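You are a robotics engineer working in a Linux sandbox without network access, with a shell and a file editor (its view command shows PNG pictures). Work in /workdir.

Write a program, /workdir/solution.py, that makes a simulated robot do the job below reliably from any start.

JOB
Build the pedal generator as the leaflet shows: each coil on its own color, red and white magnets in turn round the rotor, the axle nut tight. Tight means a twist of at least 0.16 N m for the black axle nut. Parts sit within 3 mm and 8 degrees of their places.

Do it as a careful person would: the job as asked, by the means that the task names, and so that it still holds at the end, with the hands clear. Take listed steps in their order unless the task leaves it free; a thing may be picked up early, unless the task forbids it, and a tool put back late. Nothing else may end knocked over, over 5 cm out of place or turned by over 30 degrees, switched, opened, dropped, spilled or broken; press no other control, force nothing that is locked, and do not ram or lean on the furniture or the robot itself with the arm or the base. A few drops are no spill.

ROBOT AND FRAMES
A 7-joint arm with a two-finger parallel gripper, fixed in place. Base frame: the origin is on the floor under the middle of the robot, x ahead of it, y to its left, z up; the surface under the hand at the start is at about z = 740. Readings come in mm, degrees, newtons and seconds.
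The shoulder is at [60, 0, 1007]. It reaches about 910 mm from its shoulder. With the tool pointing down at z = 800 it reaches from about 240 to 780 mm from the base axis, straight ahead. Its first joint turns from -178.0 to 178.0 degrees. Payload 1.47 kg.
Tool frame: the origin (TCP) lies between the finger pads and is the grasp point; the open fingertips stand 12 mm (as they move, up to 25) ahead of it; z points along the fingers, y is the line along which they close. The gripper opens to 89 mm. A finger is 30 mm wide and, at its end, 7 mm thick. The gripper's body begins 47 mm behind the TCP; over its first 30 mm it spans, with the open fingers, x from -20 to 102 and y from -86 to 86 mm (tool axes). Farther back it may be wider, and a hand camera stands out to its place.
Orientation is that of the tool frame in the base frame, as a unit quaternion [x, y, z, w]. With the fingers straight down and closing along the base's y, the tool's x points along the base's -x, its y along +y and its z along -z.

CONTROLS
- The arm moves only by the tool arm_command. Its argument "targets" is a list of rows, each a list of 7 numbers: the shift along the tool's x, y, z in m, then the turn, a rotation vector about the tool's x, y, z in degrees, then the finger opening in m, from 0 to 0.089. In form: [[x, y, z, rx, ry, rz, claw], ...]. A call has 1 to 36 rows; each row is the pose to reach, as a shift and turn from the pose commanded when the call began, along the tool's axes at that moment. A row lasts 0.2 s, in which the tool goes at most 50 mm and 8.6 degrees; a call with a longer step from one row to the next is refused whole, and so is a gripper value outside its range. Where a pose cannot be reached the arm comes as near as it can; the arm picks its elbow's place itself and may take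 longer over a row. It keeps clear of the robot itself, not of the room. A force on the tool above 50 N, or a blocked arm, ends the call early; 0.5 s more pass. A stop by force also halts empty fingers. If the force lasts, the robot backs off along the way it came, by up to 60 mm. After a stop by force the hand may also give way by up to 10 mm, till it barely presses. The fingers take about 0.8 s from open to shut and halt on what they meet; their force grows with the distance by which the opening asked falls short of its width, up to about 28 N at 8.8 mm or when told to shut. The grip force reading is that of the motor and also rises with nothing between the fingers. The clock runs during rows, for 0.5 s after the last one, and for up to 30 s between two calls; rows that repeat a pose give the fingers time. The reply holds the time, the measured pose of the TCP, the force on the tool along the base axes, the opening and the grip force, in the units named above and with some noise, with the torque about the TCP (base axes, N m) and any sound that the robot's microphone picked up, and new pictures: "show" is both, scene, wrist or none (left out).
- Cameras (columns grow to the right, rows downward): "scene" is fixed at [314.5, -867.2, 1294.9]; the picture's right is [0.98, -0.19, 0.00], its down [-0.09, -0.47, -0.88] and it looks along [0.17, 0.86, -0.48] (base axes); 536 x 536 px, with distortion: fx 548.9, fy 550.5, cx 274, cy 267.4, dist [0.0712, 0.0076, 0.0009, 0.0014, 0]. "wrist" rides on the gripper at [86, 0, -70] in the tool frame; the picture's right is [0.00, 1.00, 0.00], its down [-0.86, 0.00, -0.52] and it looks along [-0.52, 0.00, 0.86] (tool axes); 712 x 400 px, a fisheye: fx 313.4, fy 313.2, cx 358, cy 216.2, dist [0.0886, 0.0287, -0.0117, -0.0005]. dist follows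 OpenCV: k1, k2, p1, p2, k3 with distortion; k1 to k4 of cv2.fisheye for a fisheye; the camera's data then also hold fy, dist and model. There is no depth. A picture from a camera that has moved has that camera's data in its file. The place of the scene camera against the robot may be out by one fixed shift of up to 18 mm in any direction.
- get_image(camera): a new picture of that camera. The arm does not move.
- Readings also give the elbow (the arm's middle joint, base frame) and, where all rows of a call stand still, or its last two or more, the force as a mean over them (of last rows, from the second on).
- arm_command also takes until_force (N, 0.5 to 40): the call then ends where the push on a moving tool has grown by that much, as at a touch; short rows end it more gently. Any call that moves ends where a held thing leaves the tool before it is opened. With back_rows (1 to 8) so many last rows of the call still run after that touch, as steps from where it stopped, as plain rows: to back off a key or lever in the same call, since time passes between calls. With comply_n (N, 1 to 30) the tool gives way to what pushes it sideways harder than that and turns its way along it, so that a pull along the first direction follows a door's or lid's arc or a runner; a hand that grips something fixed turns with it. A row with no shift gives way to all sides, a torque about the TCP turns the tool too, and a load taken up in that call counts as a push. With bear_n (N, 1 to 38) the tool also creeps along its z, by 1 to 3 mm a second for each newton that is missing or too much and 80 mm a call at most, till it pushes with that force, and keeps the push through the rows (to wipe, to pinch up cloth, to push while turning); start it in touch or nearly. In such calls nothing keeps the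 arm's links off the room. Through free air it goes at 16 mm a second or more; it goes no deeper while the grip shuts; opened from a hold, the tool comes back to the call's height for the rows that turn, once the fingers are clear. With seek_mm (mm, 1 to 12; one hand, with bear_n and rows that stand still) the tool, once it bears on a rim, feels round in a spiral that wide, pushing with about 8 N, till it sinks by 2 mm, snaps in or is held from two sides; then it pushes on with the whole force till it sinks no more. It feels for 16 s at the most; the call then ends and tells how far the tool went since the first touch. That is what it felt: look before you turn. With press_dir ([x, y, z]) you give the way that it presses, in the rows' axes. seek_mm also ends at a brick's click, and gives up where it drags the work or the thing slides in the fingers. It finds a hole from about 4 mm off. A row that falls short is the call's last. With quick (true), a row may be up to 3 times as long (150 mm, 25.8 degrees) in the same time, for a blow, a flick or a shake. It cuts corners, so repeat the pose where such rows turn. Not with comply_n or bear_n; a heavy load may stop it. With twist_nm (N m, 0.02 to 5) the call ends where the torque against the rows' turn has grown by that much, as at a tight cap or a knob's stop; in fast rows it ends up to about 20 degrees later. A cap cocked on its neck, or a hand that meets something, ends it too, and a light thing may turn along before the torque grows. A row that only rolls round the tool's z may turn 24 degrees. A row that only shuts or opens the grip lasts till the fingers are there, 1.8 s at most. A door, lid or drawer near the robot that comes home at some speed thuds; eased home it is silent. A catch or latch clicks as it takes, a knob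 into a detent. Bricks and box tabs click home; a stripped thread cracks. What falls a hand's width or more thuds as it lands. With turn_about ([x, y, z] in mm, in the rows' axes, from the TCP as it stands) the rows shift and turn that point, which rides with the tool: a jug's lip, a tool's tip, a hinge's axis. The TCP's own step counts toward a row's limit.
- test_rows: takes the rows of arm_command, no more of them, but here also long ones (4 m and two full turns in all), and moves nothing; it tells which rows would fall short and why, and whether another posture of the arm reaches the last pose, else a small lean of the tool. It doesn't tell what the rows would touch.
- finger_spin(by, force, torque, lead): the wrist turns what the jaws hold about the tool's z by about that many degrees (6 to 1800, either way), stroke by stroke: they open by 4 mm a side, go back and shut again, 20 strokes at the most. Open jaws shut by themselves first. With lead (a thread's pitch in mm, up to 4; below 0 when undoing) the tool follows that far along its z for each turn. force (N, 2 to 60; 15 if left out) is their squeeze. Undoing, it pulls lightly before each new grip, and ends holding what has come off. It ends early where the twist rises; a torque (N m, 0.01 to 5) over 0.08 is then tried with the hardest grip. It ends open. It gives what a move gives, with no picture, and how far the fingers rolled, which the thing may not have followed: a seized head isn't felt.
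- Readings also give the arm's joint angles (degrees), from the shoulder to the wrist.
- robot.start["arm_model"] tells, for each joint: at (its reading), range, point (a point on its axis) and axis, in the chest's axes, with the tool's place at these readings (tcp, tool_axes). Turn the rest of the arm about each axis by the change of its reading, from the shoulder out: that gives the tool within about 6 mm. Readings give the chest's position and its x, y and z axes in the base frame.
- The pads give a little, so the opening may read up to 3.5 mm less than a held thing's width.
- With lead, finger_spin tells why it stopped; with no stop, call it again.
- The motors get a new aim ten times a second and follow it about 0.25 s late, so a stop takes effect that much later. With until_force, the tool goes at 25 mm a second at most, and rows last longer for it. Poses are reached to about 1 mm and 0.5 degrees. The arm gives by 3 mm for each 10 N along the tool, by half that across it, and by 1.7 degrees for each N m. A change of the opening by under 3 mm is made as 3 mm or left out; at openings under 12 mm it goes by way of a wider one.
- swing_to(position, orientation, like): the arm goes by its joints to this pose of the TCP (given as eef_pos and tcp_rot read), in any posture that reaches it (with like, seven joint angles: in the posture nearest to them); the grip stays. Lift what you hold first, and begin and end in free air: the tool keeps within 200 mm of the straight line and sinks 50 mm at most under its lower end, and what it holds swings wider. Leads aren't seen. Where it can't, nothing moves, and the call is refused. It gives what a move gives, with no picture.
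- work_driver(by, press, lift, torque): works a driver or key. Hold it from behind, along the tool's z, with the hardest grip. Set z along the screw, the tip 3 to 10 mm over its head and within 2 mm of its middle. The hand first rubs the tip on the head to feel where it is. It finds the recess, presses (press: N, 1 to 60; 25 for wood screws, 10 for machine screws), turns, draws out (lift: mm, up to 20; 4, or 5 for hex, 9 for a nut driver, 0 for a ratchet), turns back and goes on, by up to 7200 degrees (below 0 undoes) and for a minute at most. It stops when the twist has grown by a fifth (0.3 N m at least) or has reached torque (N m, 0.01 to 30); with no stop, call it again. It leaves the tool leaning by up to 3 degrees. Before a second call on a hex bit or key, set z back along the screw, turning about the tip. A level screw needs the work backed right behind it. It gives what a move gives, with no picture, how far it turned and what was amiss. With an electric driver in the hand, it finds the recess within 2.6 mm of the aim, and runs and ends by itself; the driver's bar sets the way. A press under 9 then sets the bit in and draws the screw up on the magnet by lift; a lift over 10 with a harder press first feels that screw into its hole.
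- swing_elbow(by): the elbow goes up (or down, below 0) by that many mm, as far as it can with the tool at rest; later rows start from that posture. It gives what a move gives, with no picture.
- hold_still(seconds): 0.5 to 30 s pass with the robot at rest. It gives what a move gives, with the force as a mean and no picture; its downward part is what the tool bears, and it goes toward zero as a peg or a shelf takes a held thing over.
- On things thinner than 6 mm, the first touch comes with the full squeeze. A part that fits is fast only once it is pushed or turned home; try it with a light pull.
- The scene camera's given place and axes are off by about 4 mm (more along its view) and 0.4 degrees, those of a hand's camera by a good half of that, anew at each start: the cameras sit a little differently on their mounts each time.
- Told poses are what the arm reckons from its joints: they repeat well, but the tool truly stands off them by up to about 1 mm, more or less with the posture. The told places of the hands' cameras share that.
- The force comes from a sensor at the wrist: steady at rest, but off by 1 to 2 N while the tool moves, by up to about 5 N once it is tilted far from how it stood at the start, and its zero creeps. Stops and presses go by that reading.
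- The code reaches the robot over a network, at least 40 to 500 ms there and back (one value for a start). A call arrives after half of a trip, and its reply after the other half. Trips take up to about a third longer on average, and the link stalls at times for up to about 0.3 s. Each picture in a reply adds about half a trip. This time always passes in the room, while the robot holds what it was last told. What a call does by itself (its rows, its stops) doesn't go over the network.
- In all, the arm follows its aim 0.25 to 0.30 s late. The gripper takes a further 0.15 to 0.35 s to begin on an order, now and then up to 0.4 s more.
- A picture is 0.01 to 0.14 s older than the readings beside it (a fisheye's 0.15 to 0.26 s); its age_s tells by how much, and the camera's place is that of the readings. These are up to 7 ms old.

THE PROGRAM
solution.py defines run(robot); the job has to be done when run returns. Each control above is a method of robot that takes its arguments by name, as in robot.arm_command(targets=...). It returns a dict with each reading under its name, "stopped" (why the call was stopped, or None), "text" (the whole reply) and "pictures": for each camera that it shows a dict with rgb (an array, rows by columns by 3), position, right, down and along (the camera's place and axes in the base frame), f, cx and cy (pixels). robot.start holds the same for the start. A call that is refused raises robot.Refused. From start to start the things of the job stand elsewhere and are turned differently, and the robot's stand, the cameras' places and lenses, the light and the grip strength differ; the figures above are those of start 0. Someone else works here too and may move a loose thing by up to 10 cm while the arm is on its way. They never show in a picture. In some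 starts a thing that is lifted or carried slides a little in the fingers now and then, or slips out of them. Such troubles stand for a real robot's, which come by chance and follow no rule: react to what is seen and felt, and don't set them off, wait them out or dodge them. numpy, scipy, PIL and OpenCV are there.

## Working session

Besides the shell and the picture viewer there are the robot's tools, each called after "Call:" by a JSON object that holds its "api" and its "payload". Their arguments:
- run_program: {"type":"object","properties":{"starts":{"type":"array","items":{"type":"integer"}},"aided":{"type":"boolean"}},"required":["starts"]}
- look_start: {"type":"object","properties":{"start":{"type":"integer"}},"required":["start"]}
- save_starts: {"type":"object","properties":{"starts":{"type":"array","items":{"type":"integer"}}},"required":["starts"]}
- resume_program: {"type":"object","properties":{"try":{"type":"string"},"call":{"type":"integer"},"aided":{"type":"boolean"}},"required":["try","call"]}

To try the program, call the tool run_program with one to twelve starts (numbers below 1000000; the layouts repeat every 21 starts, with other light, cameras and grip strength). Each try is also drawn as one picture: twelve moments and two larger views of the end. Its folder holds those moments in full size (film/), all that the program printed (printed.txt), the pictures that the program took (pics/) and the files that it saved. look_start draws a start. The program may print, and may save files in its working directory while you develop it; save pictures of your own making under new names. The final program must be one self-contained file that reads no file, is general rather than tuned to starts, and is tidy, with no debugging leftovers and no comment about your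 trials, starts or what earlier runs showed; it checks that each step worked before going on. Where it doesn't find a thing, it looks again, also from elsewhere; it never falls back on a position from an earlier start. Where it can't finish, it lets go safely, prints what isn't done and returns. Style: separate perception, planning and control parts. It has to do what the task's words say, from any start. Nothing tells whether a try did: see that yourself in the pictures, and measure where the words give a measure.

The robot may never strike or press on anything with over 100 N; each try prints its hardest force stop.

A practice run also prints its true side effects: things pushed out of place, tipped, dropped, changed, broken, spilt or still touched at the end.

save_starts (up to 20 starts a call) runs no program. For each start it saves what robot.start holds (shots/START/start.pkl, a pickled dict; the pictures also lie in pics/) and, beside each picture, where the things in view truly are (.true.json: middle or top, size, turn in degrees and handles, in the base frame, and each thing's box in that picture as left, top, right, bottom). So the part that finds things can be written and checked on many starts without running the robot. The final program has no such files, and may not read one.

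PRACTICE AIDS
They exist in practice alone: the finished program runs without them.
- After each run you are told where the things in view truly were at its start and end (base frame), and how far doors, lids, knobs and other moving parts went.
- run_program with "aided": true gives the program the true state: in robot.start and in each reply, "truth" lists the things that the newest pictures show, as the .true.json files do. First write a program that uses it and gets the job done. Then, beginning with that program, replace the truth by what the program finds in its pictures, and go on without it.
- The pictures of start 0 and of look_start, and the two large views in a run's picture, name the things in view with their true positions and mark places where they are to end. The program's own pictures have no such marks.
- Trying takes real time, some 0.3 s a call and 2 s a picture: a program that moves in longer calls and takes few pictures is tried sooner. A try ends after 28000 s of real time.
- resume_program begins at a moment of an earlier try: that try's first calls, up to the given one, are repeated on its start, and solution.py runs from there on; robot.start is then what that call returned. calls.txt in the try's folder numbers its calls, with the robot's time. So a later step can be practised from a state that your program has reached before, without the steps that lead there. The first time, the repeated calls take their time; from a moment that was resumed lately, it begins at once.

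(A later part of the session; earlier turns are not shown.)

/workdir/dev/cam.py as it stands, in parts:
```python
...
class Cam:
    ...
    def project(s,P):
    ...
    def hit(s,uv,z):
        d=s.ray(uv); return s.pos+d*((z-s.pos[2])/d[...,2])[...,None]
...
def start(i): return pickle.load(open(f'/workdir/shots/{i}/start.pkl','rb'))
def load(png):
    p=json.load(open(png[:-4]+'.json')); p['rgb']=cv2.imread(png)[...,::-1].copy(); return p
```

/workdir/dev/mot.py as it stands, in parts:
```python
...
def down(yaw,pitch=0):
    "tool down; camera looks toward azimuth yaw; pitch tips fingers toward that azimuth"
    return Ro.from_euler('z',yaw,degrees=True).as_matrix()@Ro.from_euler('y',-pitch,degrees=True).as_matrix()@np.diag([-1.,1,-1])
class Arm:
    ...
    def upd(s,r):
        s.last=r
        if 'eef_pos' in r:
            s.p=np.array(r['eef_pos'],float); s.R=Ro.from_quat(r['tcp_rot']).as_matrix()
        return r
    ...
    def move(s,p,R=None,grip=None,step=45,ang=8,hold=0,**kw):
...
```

View /tmp/a.png

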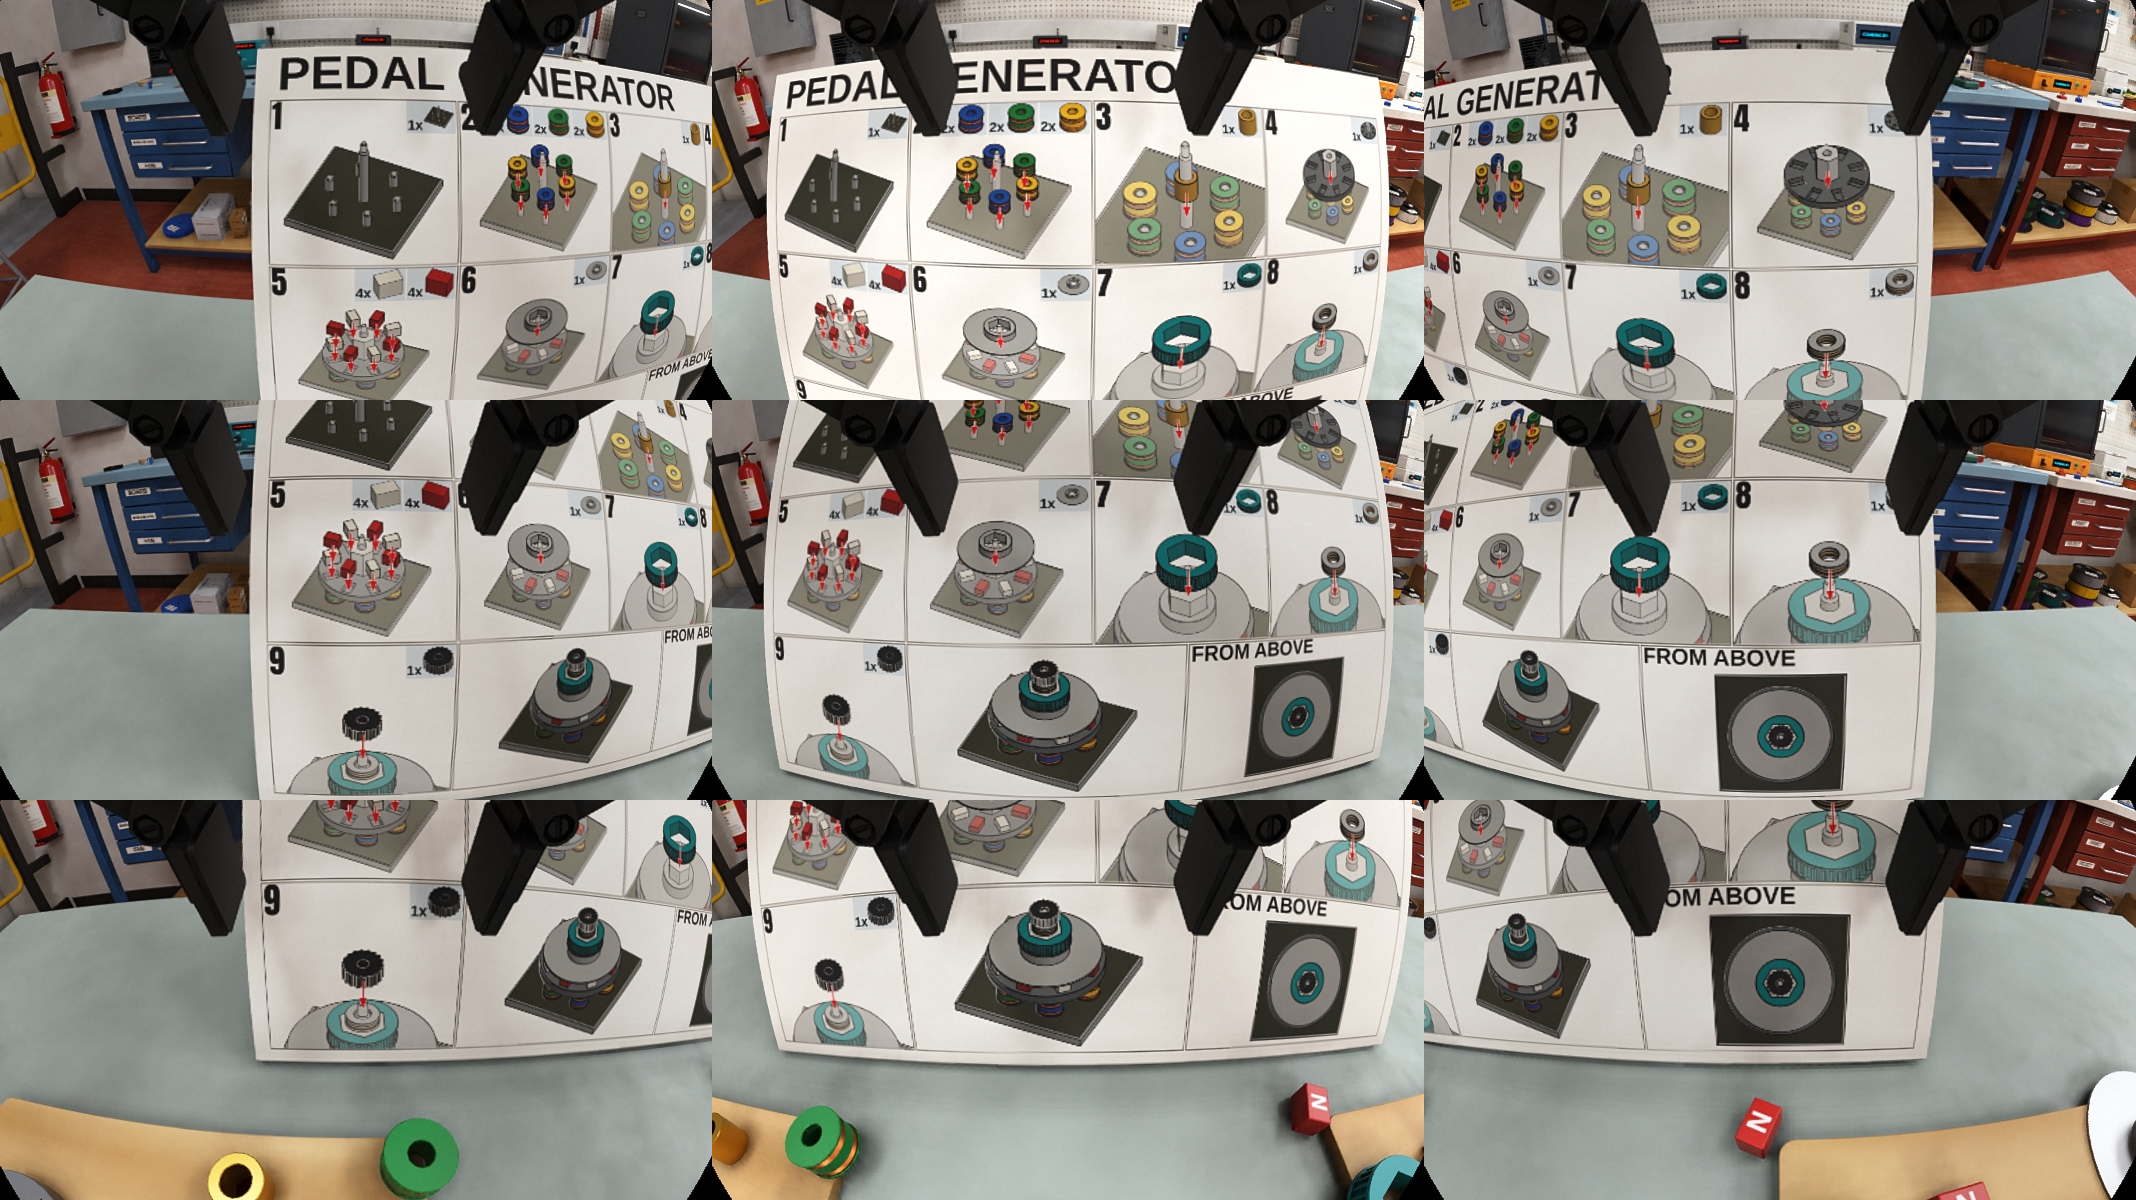

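View /tmp/b.png

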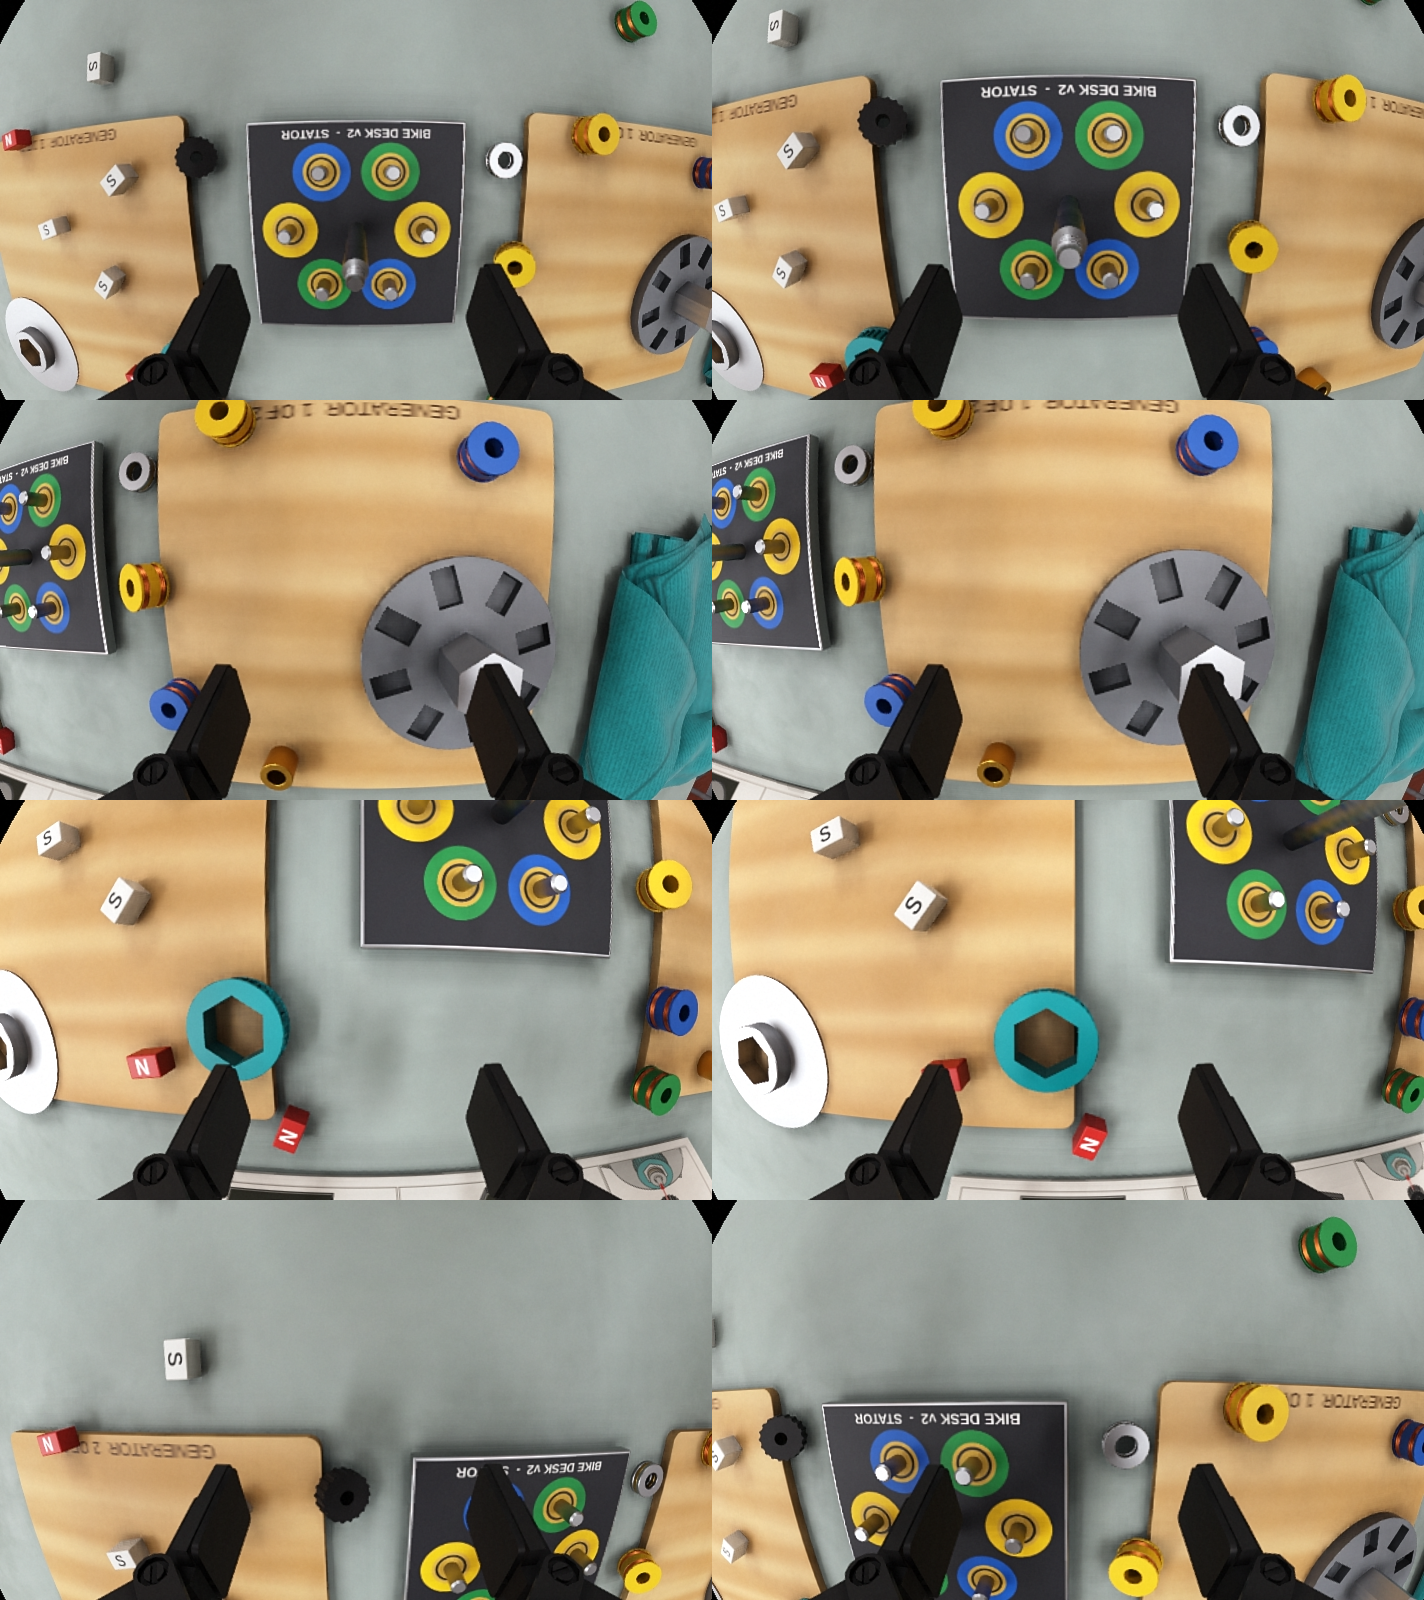

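```bash
cd /workdir/dev
cat > kin.py <<'E'
import numpy as np
from scipy.spatial.transform import Rotation as Ro
class Kin:
    def __init__(s,start):
        m=start['arm_model']; o=np.array(start['chest position'],float)
        s.q0=np.radians(m['at']); s.lim=np.radians(m['range']); s.pt=np.array(m['point'])+o
        s.ax=np.array(m['axis'],float); s.ax/=np.linalg.norm(s.ax,axis=1)[:,None]
        s.tcp=np.array(m['tcp'])+o; s.R0=Ro.from_matrix(np.array(m['tool_axes']).T).as_matrix()
    def fk(s,q):
        n=len(q); R=np.tile(np.eye(3),(n,1,1)); t=np.zeros((n,3)); P=[];A=[]
        for j in range(7):
            P.append(R@s.pt[j]+t); A.append(R@s.ax[j])
            Rj=Ro.from_rotvec(np.outer(q[:,j]-s.q0[j],s.ax[j])).as_matrix()
            R=R@Rj; t=P[-1]-R@s.pt[j]
        return R@s.tcp+t,R@s.R0,np.stack(P,1),np.stack(A,1)
    def ik(s,p,R,it=60):
        p=np.atleast_2d(p).astype(float); R=np.asarray(R).reshape(-1,3,3); n=len(p)
        w=p-250*R[:,:,2]
        q=np.tile(np.radians([0,10,0,90,0,80,0.]),(n,1)); q[:,0]=np.arctan2(w[:,1],w[:,0]-s.pt[0,0])
        _,Rc,_,A=s.fk(q); x=np.einsum('nij,ni->nj',Rc,R[:,:,0]); y=np.einsum('nij,ni->nj',Rc,R[:,:,1])
        q[:,6]=np.arctan2(x[:,1]-y[:,0],x[:,0]+y[:,1])
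        for _ in range(it):
            pc,Rc,P,A=s.fk(q)
            e=np.hstack([(p-pc)/300,Ro.from_matrix(R@Rc.transpose(0,2,1)).as_rotvec()])
            J=np.concatenate([np.cross(A,pc[:,None]-P)/300,A],2); J[:,2]=0
            dq=(J@np.linalg.solve(J.transpose(0,2,1)@J+1e-3*np.eye(6),e[...,None]))[...,0]
            q+=dq*np.minimum(1,.4/(np.abs(dq).max(1)+1e-9))[:,None]
            q[:,:6]=np.clip(q[:,:6],s.lim[:6,0],s.lim[:6,1]); q[:,3]=np.maximum(q[:,3],np.radians(22))
        q[:,6]=(q[:,6]+np.pi)%(2*np.pi)-np.pi
        return np.degrees(q),np.linalg.norm(e,axis=1)*300
E
python3 - <<'E'
import sys; sys.path.insert(0,'/workdir/dev')
from cam import *; from kin import *; from mot import down
import time
np.set_printoptions(suppress=True,precision=1,linewidth=150)
k=Kin(start(0))
for i in (3,7,12):
    s=start(i); print(k.fk(np.radians([s['joint angles']]))[0],s['eef_pos'])
print(k.fk(np.zeros((1,7)))[2:], k.fk(np.zeros((1,7)))[:2])
for lean in (-20,0,10,20,30):
  for z in (760,850):
    rs=np.arange(200,950,10.); t=time.time()
    q,e=k.ik(np.c_[rs,0*rs,0*rs+z],np.array([down(0,lean)@Ro.from_euler('z',150,degrees=True).as_matrix()]*len(rs)))
    ok=e<1; print(lean,z,rs[ok].min(),rs[ok].max(),q[ok][-1],time.time()-t)
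for i in range(21):
    T={}
    for c in ('scene','wrist'):
        for t in json.load(open(f'/workdir/shots/{i}/pics/000_{c}.true.json'))['things']: T[(t['name'],tuple(t['centre']))]=t
    P=np.array([t['centre'] for t in T.values()])-[60,0,0]; r=np.hypot(P[:,0],P[:,1]); az=np.degrees(np.arctan2(P[:,1],P[:,0]))
    print(i,'r %.0f..%.0f az %.0f..%.0f'%(r.min(),r.max(),az.min(),az.max()),'stator r %.0f az %.0f'%(r[0],az[0]),[ (t['name'][:8],int(x)) for t,x in zip(T.values(),r) if x>690])
E
```

```text
[[ 377.7   70.7 1088.4]] [378.0, 70.6, 1088.4]
[[ 463.     1.6 1022.9]] [463.2, 2.0, 1022.6]
[[  -4.9 -471.6  984.8]] [-5.2, -471.4, 984.2]
(array([[[  60. ,    0. , 1007.1],
        [  60. ,    0. , 1007.1],
        [  60. ,    0. , 1300.1],
        [ 112.5,   -0.1, 1300.1],
        [  35. ,   -0. , 1642.7],
        [  35. ,   -0. , 1642.7],
        [ -40.9,    0. , 1739.7]]]), array([[[ 0.,  0.,  1.],
        [-0.,  1.,  0.],
        [ 0.,  0.,  1.],
        [-0.,  1.,  0.],
        [ 0., -0.,  1.],
        [ 0.,  1.,  0.],
        [ 0., -0.,  1.]]])) (array([[ -40.9,    0. , 1889.5]]), array([[[-1., -0.,  0.],
        [ 0., -1., -0.],
        [ 0., -0.,  1.]]]))
-20 760 200.0 690.0 [ -0.   70.6   0.   38.2   0.   91.2 -30. ] 0.05288290977478027
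-20 850 200.0 680.0 [ -0.   61.1   0.   40.8   0.   98.1 -30. ] 0.07961630821228027
0 760 270.0 780.0 [ -0.   72.3   0.   36.9   0.   70.8 -30. ] 0.04590463638305664
0 850 240.0 770.0 [ -0.   61.7   0.   41.5   0.   76.8 -30. ] 0.05177164077758789
10 760 320.0 820.0 [ -0.   72.7   0.   38.9   0.   58.4 -30. ] 0.07004284858703613
10 850 290.0 820.0 [ -0.   68.    0.   32.8   0.   69.2 -30. ] 0.07197713851928711
20 760 350.0 860.0 [ -0.   77.2   0.   34.6   0.   48.2 -30. ] 0.05260014533996582
20 850 350.0 860.0 [ -0.   69.7   0.   33.6   0.   56.7 -30. ] 0.06727433204650879
30 760 370.0 890.0 [ -0.   79.2   0.   35.8   0.   35.  -30. ] 0.07264208793640137
30 850 390.0 890.0 [ -0.   68.5   0.   40.7   0.   40.7 -30. ] 0.04901695251464844
0 r 336..683 az -45..35 stator r 490 az -2 []
1 r 431..735 az -86..-9 stator r 543 az -50 [('blue coi', 734), ('magnet r', 725)]
2 r 363..749 az -83..-11 stator r 507 az -51 [('green co', 749), ('magnet r', 735)]
3 r 352..709 az -47..38 stator r 464 az -0 [('magnet r', 708)]
4 r 388..776 az -54..23 stator r 584 az -17 [('blue coi', 696), ('brass ax', 704), ('magnet r', 716), ('north ma', 776), ('south ma', 703)]
5 r 302..691 az -47..30 stator r 457 az -15 [('north ma', 691)]
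6 r 374..730 az -50..26 stator r 517 az -19 [('south ma', 729), ('north ma', 701)]
7 r 300..702 az -44..30 stator r 528 az -8 [('magnet r', 701)]
8 r 369..703 az -48..26 stator r 450 az -15 [('brass ax', 691), ('north ma', 703)]
9 r 410..710 az -43..31 stator r 474 az -6 [('magnet r', 709)]
10 r 337..734 az -51..31 stator r 487 az -9 [('magnet r', 733), ('north ma', 699)]
11 r 331..778 az -45..28 stator r 597 az -6 [('magnet r', 777), ('north ma', 719)]
12 r 465..758 az -94..-19 stator r 647 az -55 [('brass ax', 758), ('magnet r', 715), ('north ma', 757), ('north ma', 725)]
13 r 369..733 az -42..31 stator r 464 az -6 [('green co', 690), ('magnet r', 732)]
14 r 379..687 az -44..39 stator r 469 az 4 []
15 r 402..670 az -55..31 stator r 475 az -8 []
16 r 360..696 az -38..39 stator r 470 az -2 [('yellow c', 695)]
17 r 411..704 az -52..25 stator r 482 az -14 [('north ma', 704)]
18 r 388..681 az -38..39 stator r 491 az 4 []
19 r 341..742 az -40..35 stator r 448 az -2 [('magnet r', 742)]
20 r 369..724 az -48..20 stator r 482 az -19 [('north ma', 724)]
```

```bash
cd /workdir/dev; python3 - <<'E'
from cam import *
np.set_printoptions(suppress=True,precision=1,linewidth=150)
c=Cam(start(0)['pictures']['wrist'])
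for n,uv,z in [('cover',(316,305),762),('pulley',(427,299),762),('bearing',(570,220),748),('nut',(455,222),750),('mag',(403,178),750)]: print(n,c.hit(np.array(uv,float),z))
E
cat > e2.py <<'E'
def pose(az,lean,roll=0):
    "camera stands toward azimuth az from the tcp; lean>0 raises the camera"
    return down(az+180,-lean)
def run(robot):
    import time
    a=Arm(robot); k=Kin(robot.start); log=[]
    def swing(p,R):
        q,e=k.ik(p,R)
        if e[0]>1 or abs(q[0,6])>172: print('skip',p,q,e); return False
        t=time.time()
        try: r=a.upd(robot.swing_to(position=list(map(float,p)),orientation=list(Ro.from_matrix(R).as_quat()),like=list(q[0])))
        except robot.Refused as x: print('refused',x); return False
        print('swing',np.round(q[0]),r['joint angles'],r['time_s'],time.time()-t); return True
    def shot(tag,cam='wrist'):
        t=time.time(); r=robot.get_image(camera=cam); log.append((tag,dict(a.last,pictures=None),r['pictures'][cam])); print(tag,time.time()-t,r.keys() if len(log)==1 else '')
    def look(tag,c,az,lean,dist):
        R=pose(az,lean); p=np.array(c)-dist*(R@[-.517,0,.856])-R@[86,0,-70.5]
        hi=np.array([p[0],p[1],960.])
        if swing(hi,R):
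            r=a.move(p,R,hold=2); print(r['joint angles']); shot(tag); a.move(hi,R)
    for az,lean,d in [(0,31,230),(90,31,230),(-90,31,230),(0,0,260),(130,0,260),(-130,0,260),(60,-15,300),(-90,55,260)]: look('stator',[550,-15,760],az,lean,d)
    for tag,c,d in [('coil',[379,216,752],150),('mag',[297,-238,750],150),('rotor',[622,301,770],190),('sleeve',[699,185,760],160),('cover',[670,-365,760],170),('pulley',[672,-168,758],160),('bearing',[476,85,745],160),('nut',[470,-128,748],160)]:
        az0=np.degrees(np.arctan2(c[1],c[0]-60))
        out=70 if c[1]>0 else -70
        far=c[0]>600
        for az,lean,dd in [(az0+(out if far else 0),31,1),(az0+out*1.6,0,1),(az0+out*2.1,-15,1.15),(az0-out*1.9,10,1.2)]: look(tag,c,az,lean,d*dd)
    c=robot.start['pictures']['scene']; p0=c['position']+c['along']*480+np.array([0,0,-70])
    for az in (-100,-55,-10,80,-190):
        if swing(p0,pose(az,0)):
            a.move(p0,hold=2); shot('hand','scene')
    for g in (89,60,40,30,22,14,0):
        a.move(p0,grip=g,hold=6); shot('fing'); shot('hand','scene')
    pickle.dump(log,open('log.pkl','wb'))
E
cat mot.py kin.py e2.py > ../solution.py
```

```text
cover [ 670.1 -360.7  762. ]
pulley [ 655.4 -155.4  762. ]
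bearing [493.   88.8 748. ]
nut [ 495.1 -127.9  750. ]
mag [ 419.7 -217.7  750. ]
```

```bash
cd /workdir/dev; sed -i 's/\[672,-168,758\]/[655,-155,758]/; s/\[476,85,745\]/[493,89,745]/; s/\[470,-128,748\]/[495,-128,748]/' e2.py; python3 - <<'E'
s=open('/workdir/dev/e2.py').read()
s=s.replace("""        hi=np.array""","""        camp=p+R@[86,0,-70.5]
        while min(np.hypot(*(x[:2]-[550,-15])) for x in (p,camp,p+R@[0,80,-50],p+R@[0,-80,-50]))<75 and p[2]<875 or p[2]<800 or (p[2]<850 and np.hypot(p[0]-622,p[1]-301)<120):
            p=p-5*(R@[-.517,0,.856]); camp=p+R@[86,0,-70.5]
        hi=np.array""").replace("960.]","max(p[2],930.)]")
open('/workdir/dev/e2.py','w').write(s)
E
cat mot.py kin.py e2.py > ../solution.py
```

```text
(no output)
```

Call:
{"api": "run_program", "payload": {"starts": [0]}}

```text
start 0: the program ran to its end; ended at 270 s after 185 calls; force stops 0; side effects: none; picture: runs/005_start0/film.png
truly, at the start (base frame, mm): stator plate middle [550.0, -15.0, 794.0], turned -90.0 degrees; yellow coil middle [576.0, 101.0, 755.0], turned 142.0 degrees; green coil middle [711.0, 115.0, 758.0], turned -125.0 degrees; blue coil middle [655.0, 116.0, 758.0], turned 38.0 degrees; yellow coil middle [479.0, 162.0, 758.0], turned -123.0 degrees; green coil middle [379.0, 216.0, 750.0], turned 32.0 degrees; blue coil middle [501.0, 310.0, 758.0], turned -90.0 degrees; brass axle sleeve middle [699.0, 185.0, 759.0], turned 103.0 degrees; magnet rotor middle [622.0, 301.0, 774.0], turned -118.0 degrees; north magnet middle [687.0, -213.0, 756.0], turned 96.0 degrees; south magnet middle [548.0, -278.0, 756.0], turned 105.0 degrees; north magnet middle [730.0, -131.0, 748.0], turned 157.0 degrees; south magnet middle [594.0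, -221.0, 756.0], turned 140.0 degrees; north magnet middle [468.0, -319.0, 756.0], turned 99.0 degrees; south magnet middle [510.0, -195.0, 756.0], turned 127.0 degrees; north magnet middle [297.0, -238.0, 748.0], turned -7.0 degrees
truly, at the end (base frame, mm): stator plate middle [550.0, -15.0, 794.0], turned -90.0 degrees; yellow coil middle [576.0, 101.0, 755.0], turned 142.0 degrees; green coil middle [711.0, 115.0, 758.0], turned -125.0 degrees; blue coil middle [655.0, 116.0, 758.0], turned 38.0 degrees; yellow coil middle [479.0, 162.0, 758.0], turned -123.0 degrees; green coil middle [379.0, 216.0, 750.0], turned 32.0 degrees; brass axle sleeve middle [699.0, 185.0, 759.0], turned 103.0 degrees; magnet rotor middle [622.0, 301.0, 774.0], turned -118.0 degrees; north magnet middle [687.0, -213.0, 756.0], turned 96.0 degrees; south magnet middle [548.0, -278.0, 756.0], turned 105.0 degrees; north magnet middle [730.0, -131.0, 748.0], turned 157.0 degrees; south magnet middle [594.0, -221.0, 756.0], turned 140.0 degrees; north magnet middle [468.0, -319.0, 756.0], turned 99.0 degrees; south magnet middle [510.0, -195.0, 756.0], turned 127.0 degrees; north magnet middle [297.0, -238.0, 748.0], turned -7.0 degrees; south magnet middle [420.0, -218.0, 748.0], turned 0.0 degrees
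 12. -26.   0. 162.   0.  13.  -0.] [11.3, -26.2, 0.5, 161.9, 1.3, 13.2, -1.2] 181.9 7.073168039321899
[17.0, 4.2, -5.7, 165.3, -1.4, -20.5, 1.1]
bearing 2.2307865619659424 
swing [  11.   -3.    0.  126.    0.   56. -112.] [12.0, -2.5, -0.8, 126.1, 0.1, 56.6, -112.6] 187.9 4.873544454574585
[11.7, 9.6, -0.5, 133.8, 0.1, 36.6, -112.5]
bearing 2.201519250869751 
swing [  18.  -15.    0.  143.  -14.   41. -131.] [18.2, -15.4, -0.6, 143.2, -14.8, 41.2, -130.9] 192.0 2.573941230773926
[15.5, -1.6, -0.2, 149.0, -23.4, 22.1, -122.2]
bearing 2.284785509109497 
swing [ 14.   1.   0. 121.  -8.  65. 139.] [10.5, 1.0, 3.5, 121.1, -7.8, 65.3, 139.2] 201.2 11.567820072174072
[10.4, 5.2, 3.4, 125.4, -8.8, 56.9, 140.5]
bearing 3.410343647003174 
swing [-16. -23.   0. 160.   0.  13.  -0.] [-16.2, -23.5, -0.2, 160.0, -0.2, 12.3, -0.1] 207.2 7.323332071304321
[-21.4, 4.7, 5.2, 163.1, 0.7, -18.6, -0.4]
nut 2.2715132236480713 
swing [-16.  -0.   0. 124.   0.  57. 112.] [-19.8, -0.4, 3.8, 123.8, 0.0, 56.7, 112.5] 213.3 5.469987630844116
[-19.2, 11.1, 3.1, 131.2, -1.0, 37.8, 113.0]
nut 2.0799295902252197 
swing [-22. -13.   0. 141.  14.  41. 131.] [-21.8, -13.1, -0.4, 141.1, 14.4, 40.9, 131.3] 217.4 2.5389442443847656
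[-19.6, 0.1, -0.6, 146.4, 23.1, 23.4, 122.7]
nut 2.153306245803833 
swing [ -20.    5.    0.  116.    8.   66. -140.] [-14.4, 5.0, -5.6, 116.3, 7.9, 66.3, -140.5] 226.4 11.22829294204712
[-19.6, 12.2, 0.1, 122.6, 8.6, 52.8, -141.5]
nut 2.0658771991729736 
swing [-54.  18.   0.  90.   0.  72.  46.] [-51.7, 17.6, -2.2, 90.0, 0.8, 72.5, 45.9] 233.4 7.303005695343018
hand 1.4850490093231201 
swing [-54.  18.   0.  90.   0.  72.   1.] [-55.1, 17.6, 1.8, 89.9, -0.6, 72.5, 1.9] 236.5 3.9396209716796875
hand 2.032416343688965 
swing [-54.  18.   0.  90.   0.  72. -44.] [-53.5, 17.5, -0.1, 90.1, 0.0, 72.4, -43.6] 239.5 3.2492964267730713
hand 1.664308786392212 
swing [ -54.   18.    0.   90.    0.   72. -134.] [-53.4, 17.4, -0.2, 90.1, 0.1, 72.4, -133.7] 243.4 4.482536554336548
hand 1.6920397281646729 
swing [-54.  18.   0.  90.   0.  72. 136.] [-52.6, 17.4, -1.1, 90.2, 0.2, 72.2, 136.2] 250.8 10.516164064407349
hand 1.580338478088379 
fing 2.335253953933716 
hand 1.7027597427368164 
fing 2.320378065109253 
hand 1.6428413391113281 
fing 2.2510061264038086 
hand 1.574193000793457 
fing 2.200730800628662 
hand 1.602269172668457 
fing 2.145927906036377 
hand 1.6336979866027832 
fing 2.2315099239349365 
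hand 1.5174787044525146 
fing 2.317336082458496 
hand 1.6086652278900146
```

```bash
cd /workdir/dev; ls ../runs/005_start0; grep -E "skip|refused" ../runs/005_start0/printed.txt; head -3 ../runs/005_start0/printed.txt; python3 - <<'E'
from cam import *
import glob
L=pickle.load(open(glob.glob('/workdir/runs/005_start0/**/log.pkl',recursive=True)[0],'rb'))
pickle.dump(L,open('log0.pkl','wb'))
print([(i,t) for i,(t,_,_) in enumerate(L)])
C=dict(coil=[379,216,752],mag=[297,-238,750],rotor=[622,301,770],sleeve=[699,185,760],cover=[670,-361,760],pulley=[655,-155,758],bearing=[493,89,745],nut=[495,-128,748])
rows=[]
for tag,w in [('coil',50),('mag',50),('sleeve',50),('bearing',50),('nut',50),('pulley',75),('cover',130),('rotor',130)]:
    row=[]
    for t,r,p in L:
        if t==tag:
            u,v=Cam(p).project(C[tag]); row.append(cv2.resize(cv2.getRectSubPix(p['rgb'],(2*w,2*w),(u,v)),(400,400),interpolation=cv2.INTER_CUBIC))
    while len(row)<4: row.append(0*row[0])
    rows.append(np.hstack(row))
cv2.imwrite('/tmp/a.png',np.vstack(rows[:4])[...,::-1]);cv2.imwrite('/tmp/b.png',np.vstack(rows[4:])[...,::-1])
H=[p['rgb'] for t,r,p in L if t=='hand'][:6]
cv2.imwrite('/tmp/c.png',np.vstack([np.hstack(H[:3]),np.hstack(H[3:])])[...,::-1])
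E
```

```text
calls.txt
film
film.png
log.pkl
pics
printed.txt
solution.py
refused it found no way there; nothing moved
skip [ 668.49267299 -366.14020405  930.        ] [[-3.10379656e+01  6.55421116e+01  0.00000000e+00  2.20000000e+01
skip [ 669.77114464 -363.93297194  930.        ] [[ -33.3974632    66.22432589    0.           22.            6.93336236
swing [ -2. -15.   0. 153.   4.  11.  -6.] [-1.1, -15.4, -0.7, 153.1, 3.4, 11.1, -4.9] 3.5 7.569256067276001
[2.6, -8.2, -3.6, 155.1, 7.4, 2.4, -8.8]
stator 2.780069351196289 dict_keys(['stopped', 'text', 'taken', 'pictures'])
[(0, 'stator'), (1, 'stator'), (2, 'stator'), (3, 'stator'), (4, 'stator'), (5, 'stator'), (6, 'stator'), (7, 'stator'), (8, 'coil'), (9, 'coil'), (10, 'coil'), (11, 'coil'), (12, 'mag'), (13, 'mag'), (14, 'mag'), (15, 'rotor'), (16, 'rotor'), (17, 'rotor'), (18, 'rotor'), (19, 'sleeve'), (20, 'sleeve'), (21, 'sleeve'), (22, 'sleeve'), (23, 'cover'), (24, 'cover'), (25, 'pulley'), (26, 'pulley'), (27, 'pulley'), (28, 'pulley'), (29, 'bearing'), (30, 'bearing'), (31, 'bearing'), (32, 'bearing'), (33, 'nut'), (34, 'nut'), (35, 'nut'), (36, 'nut'), (37, 'hand'), (38, 'hand'), (39, 'hand'), (40, 'hand'), (41, 'hand'), (42, 'fing'), (43, 'hand'), (44, 'fing'), (45, 'hand'), (46, 'fing'), (47, 'hand'), (48, 'fing'), (49, 'hand'), (50, 'fing'), (51, 'hand'), (52, 'fing'), (53, 'hand'), (54, 'fing'), (55, 'hand')]
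```

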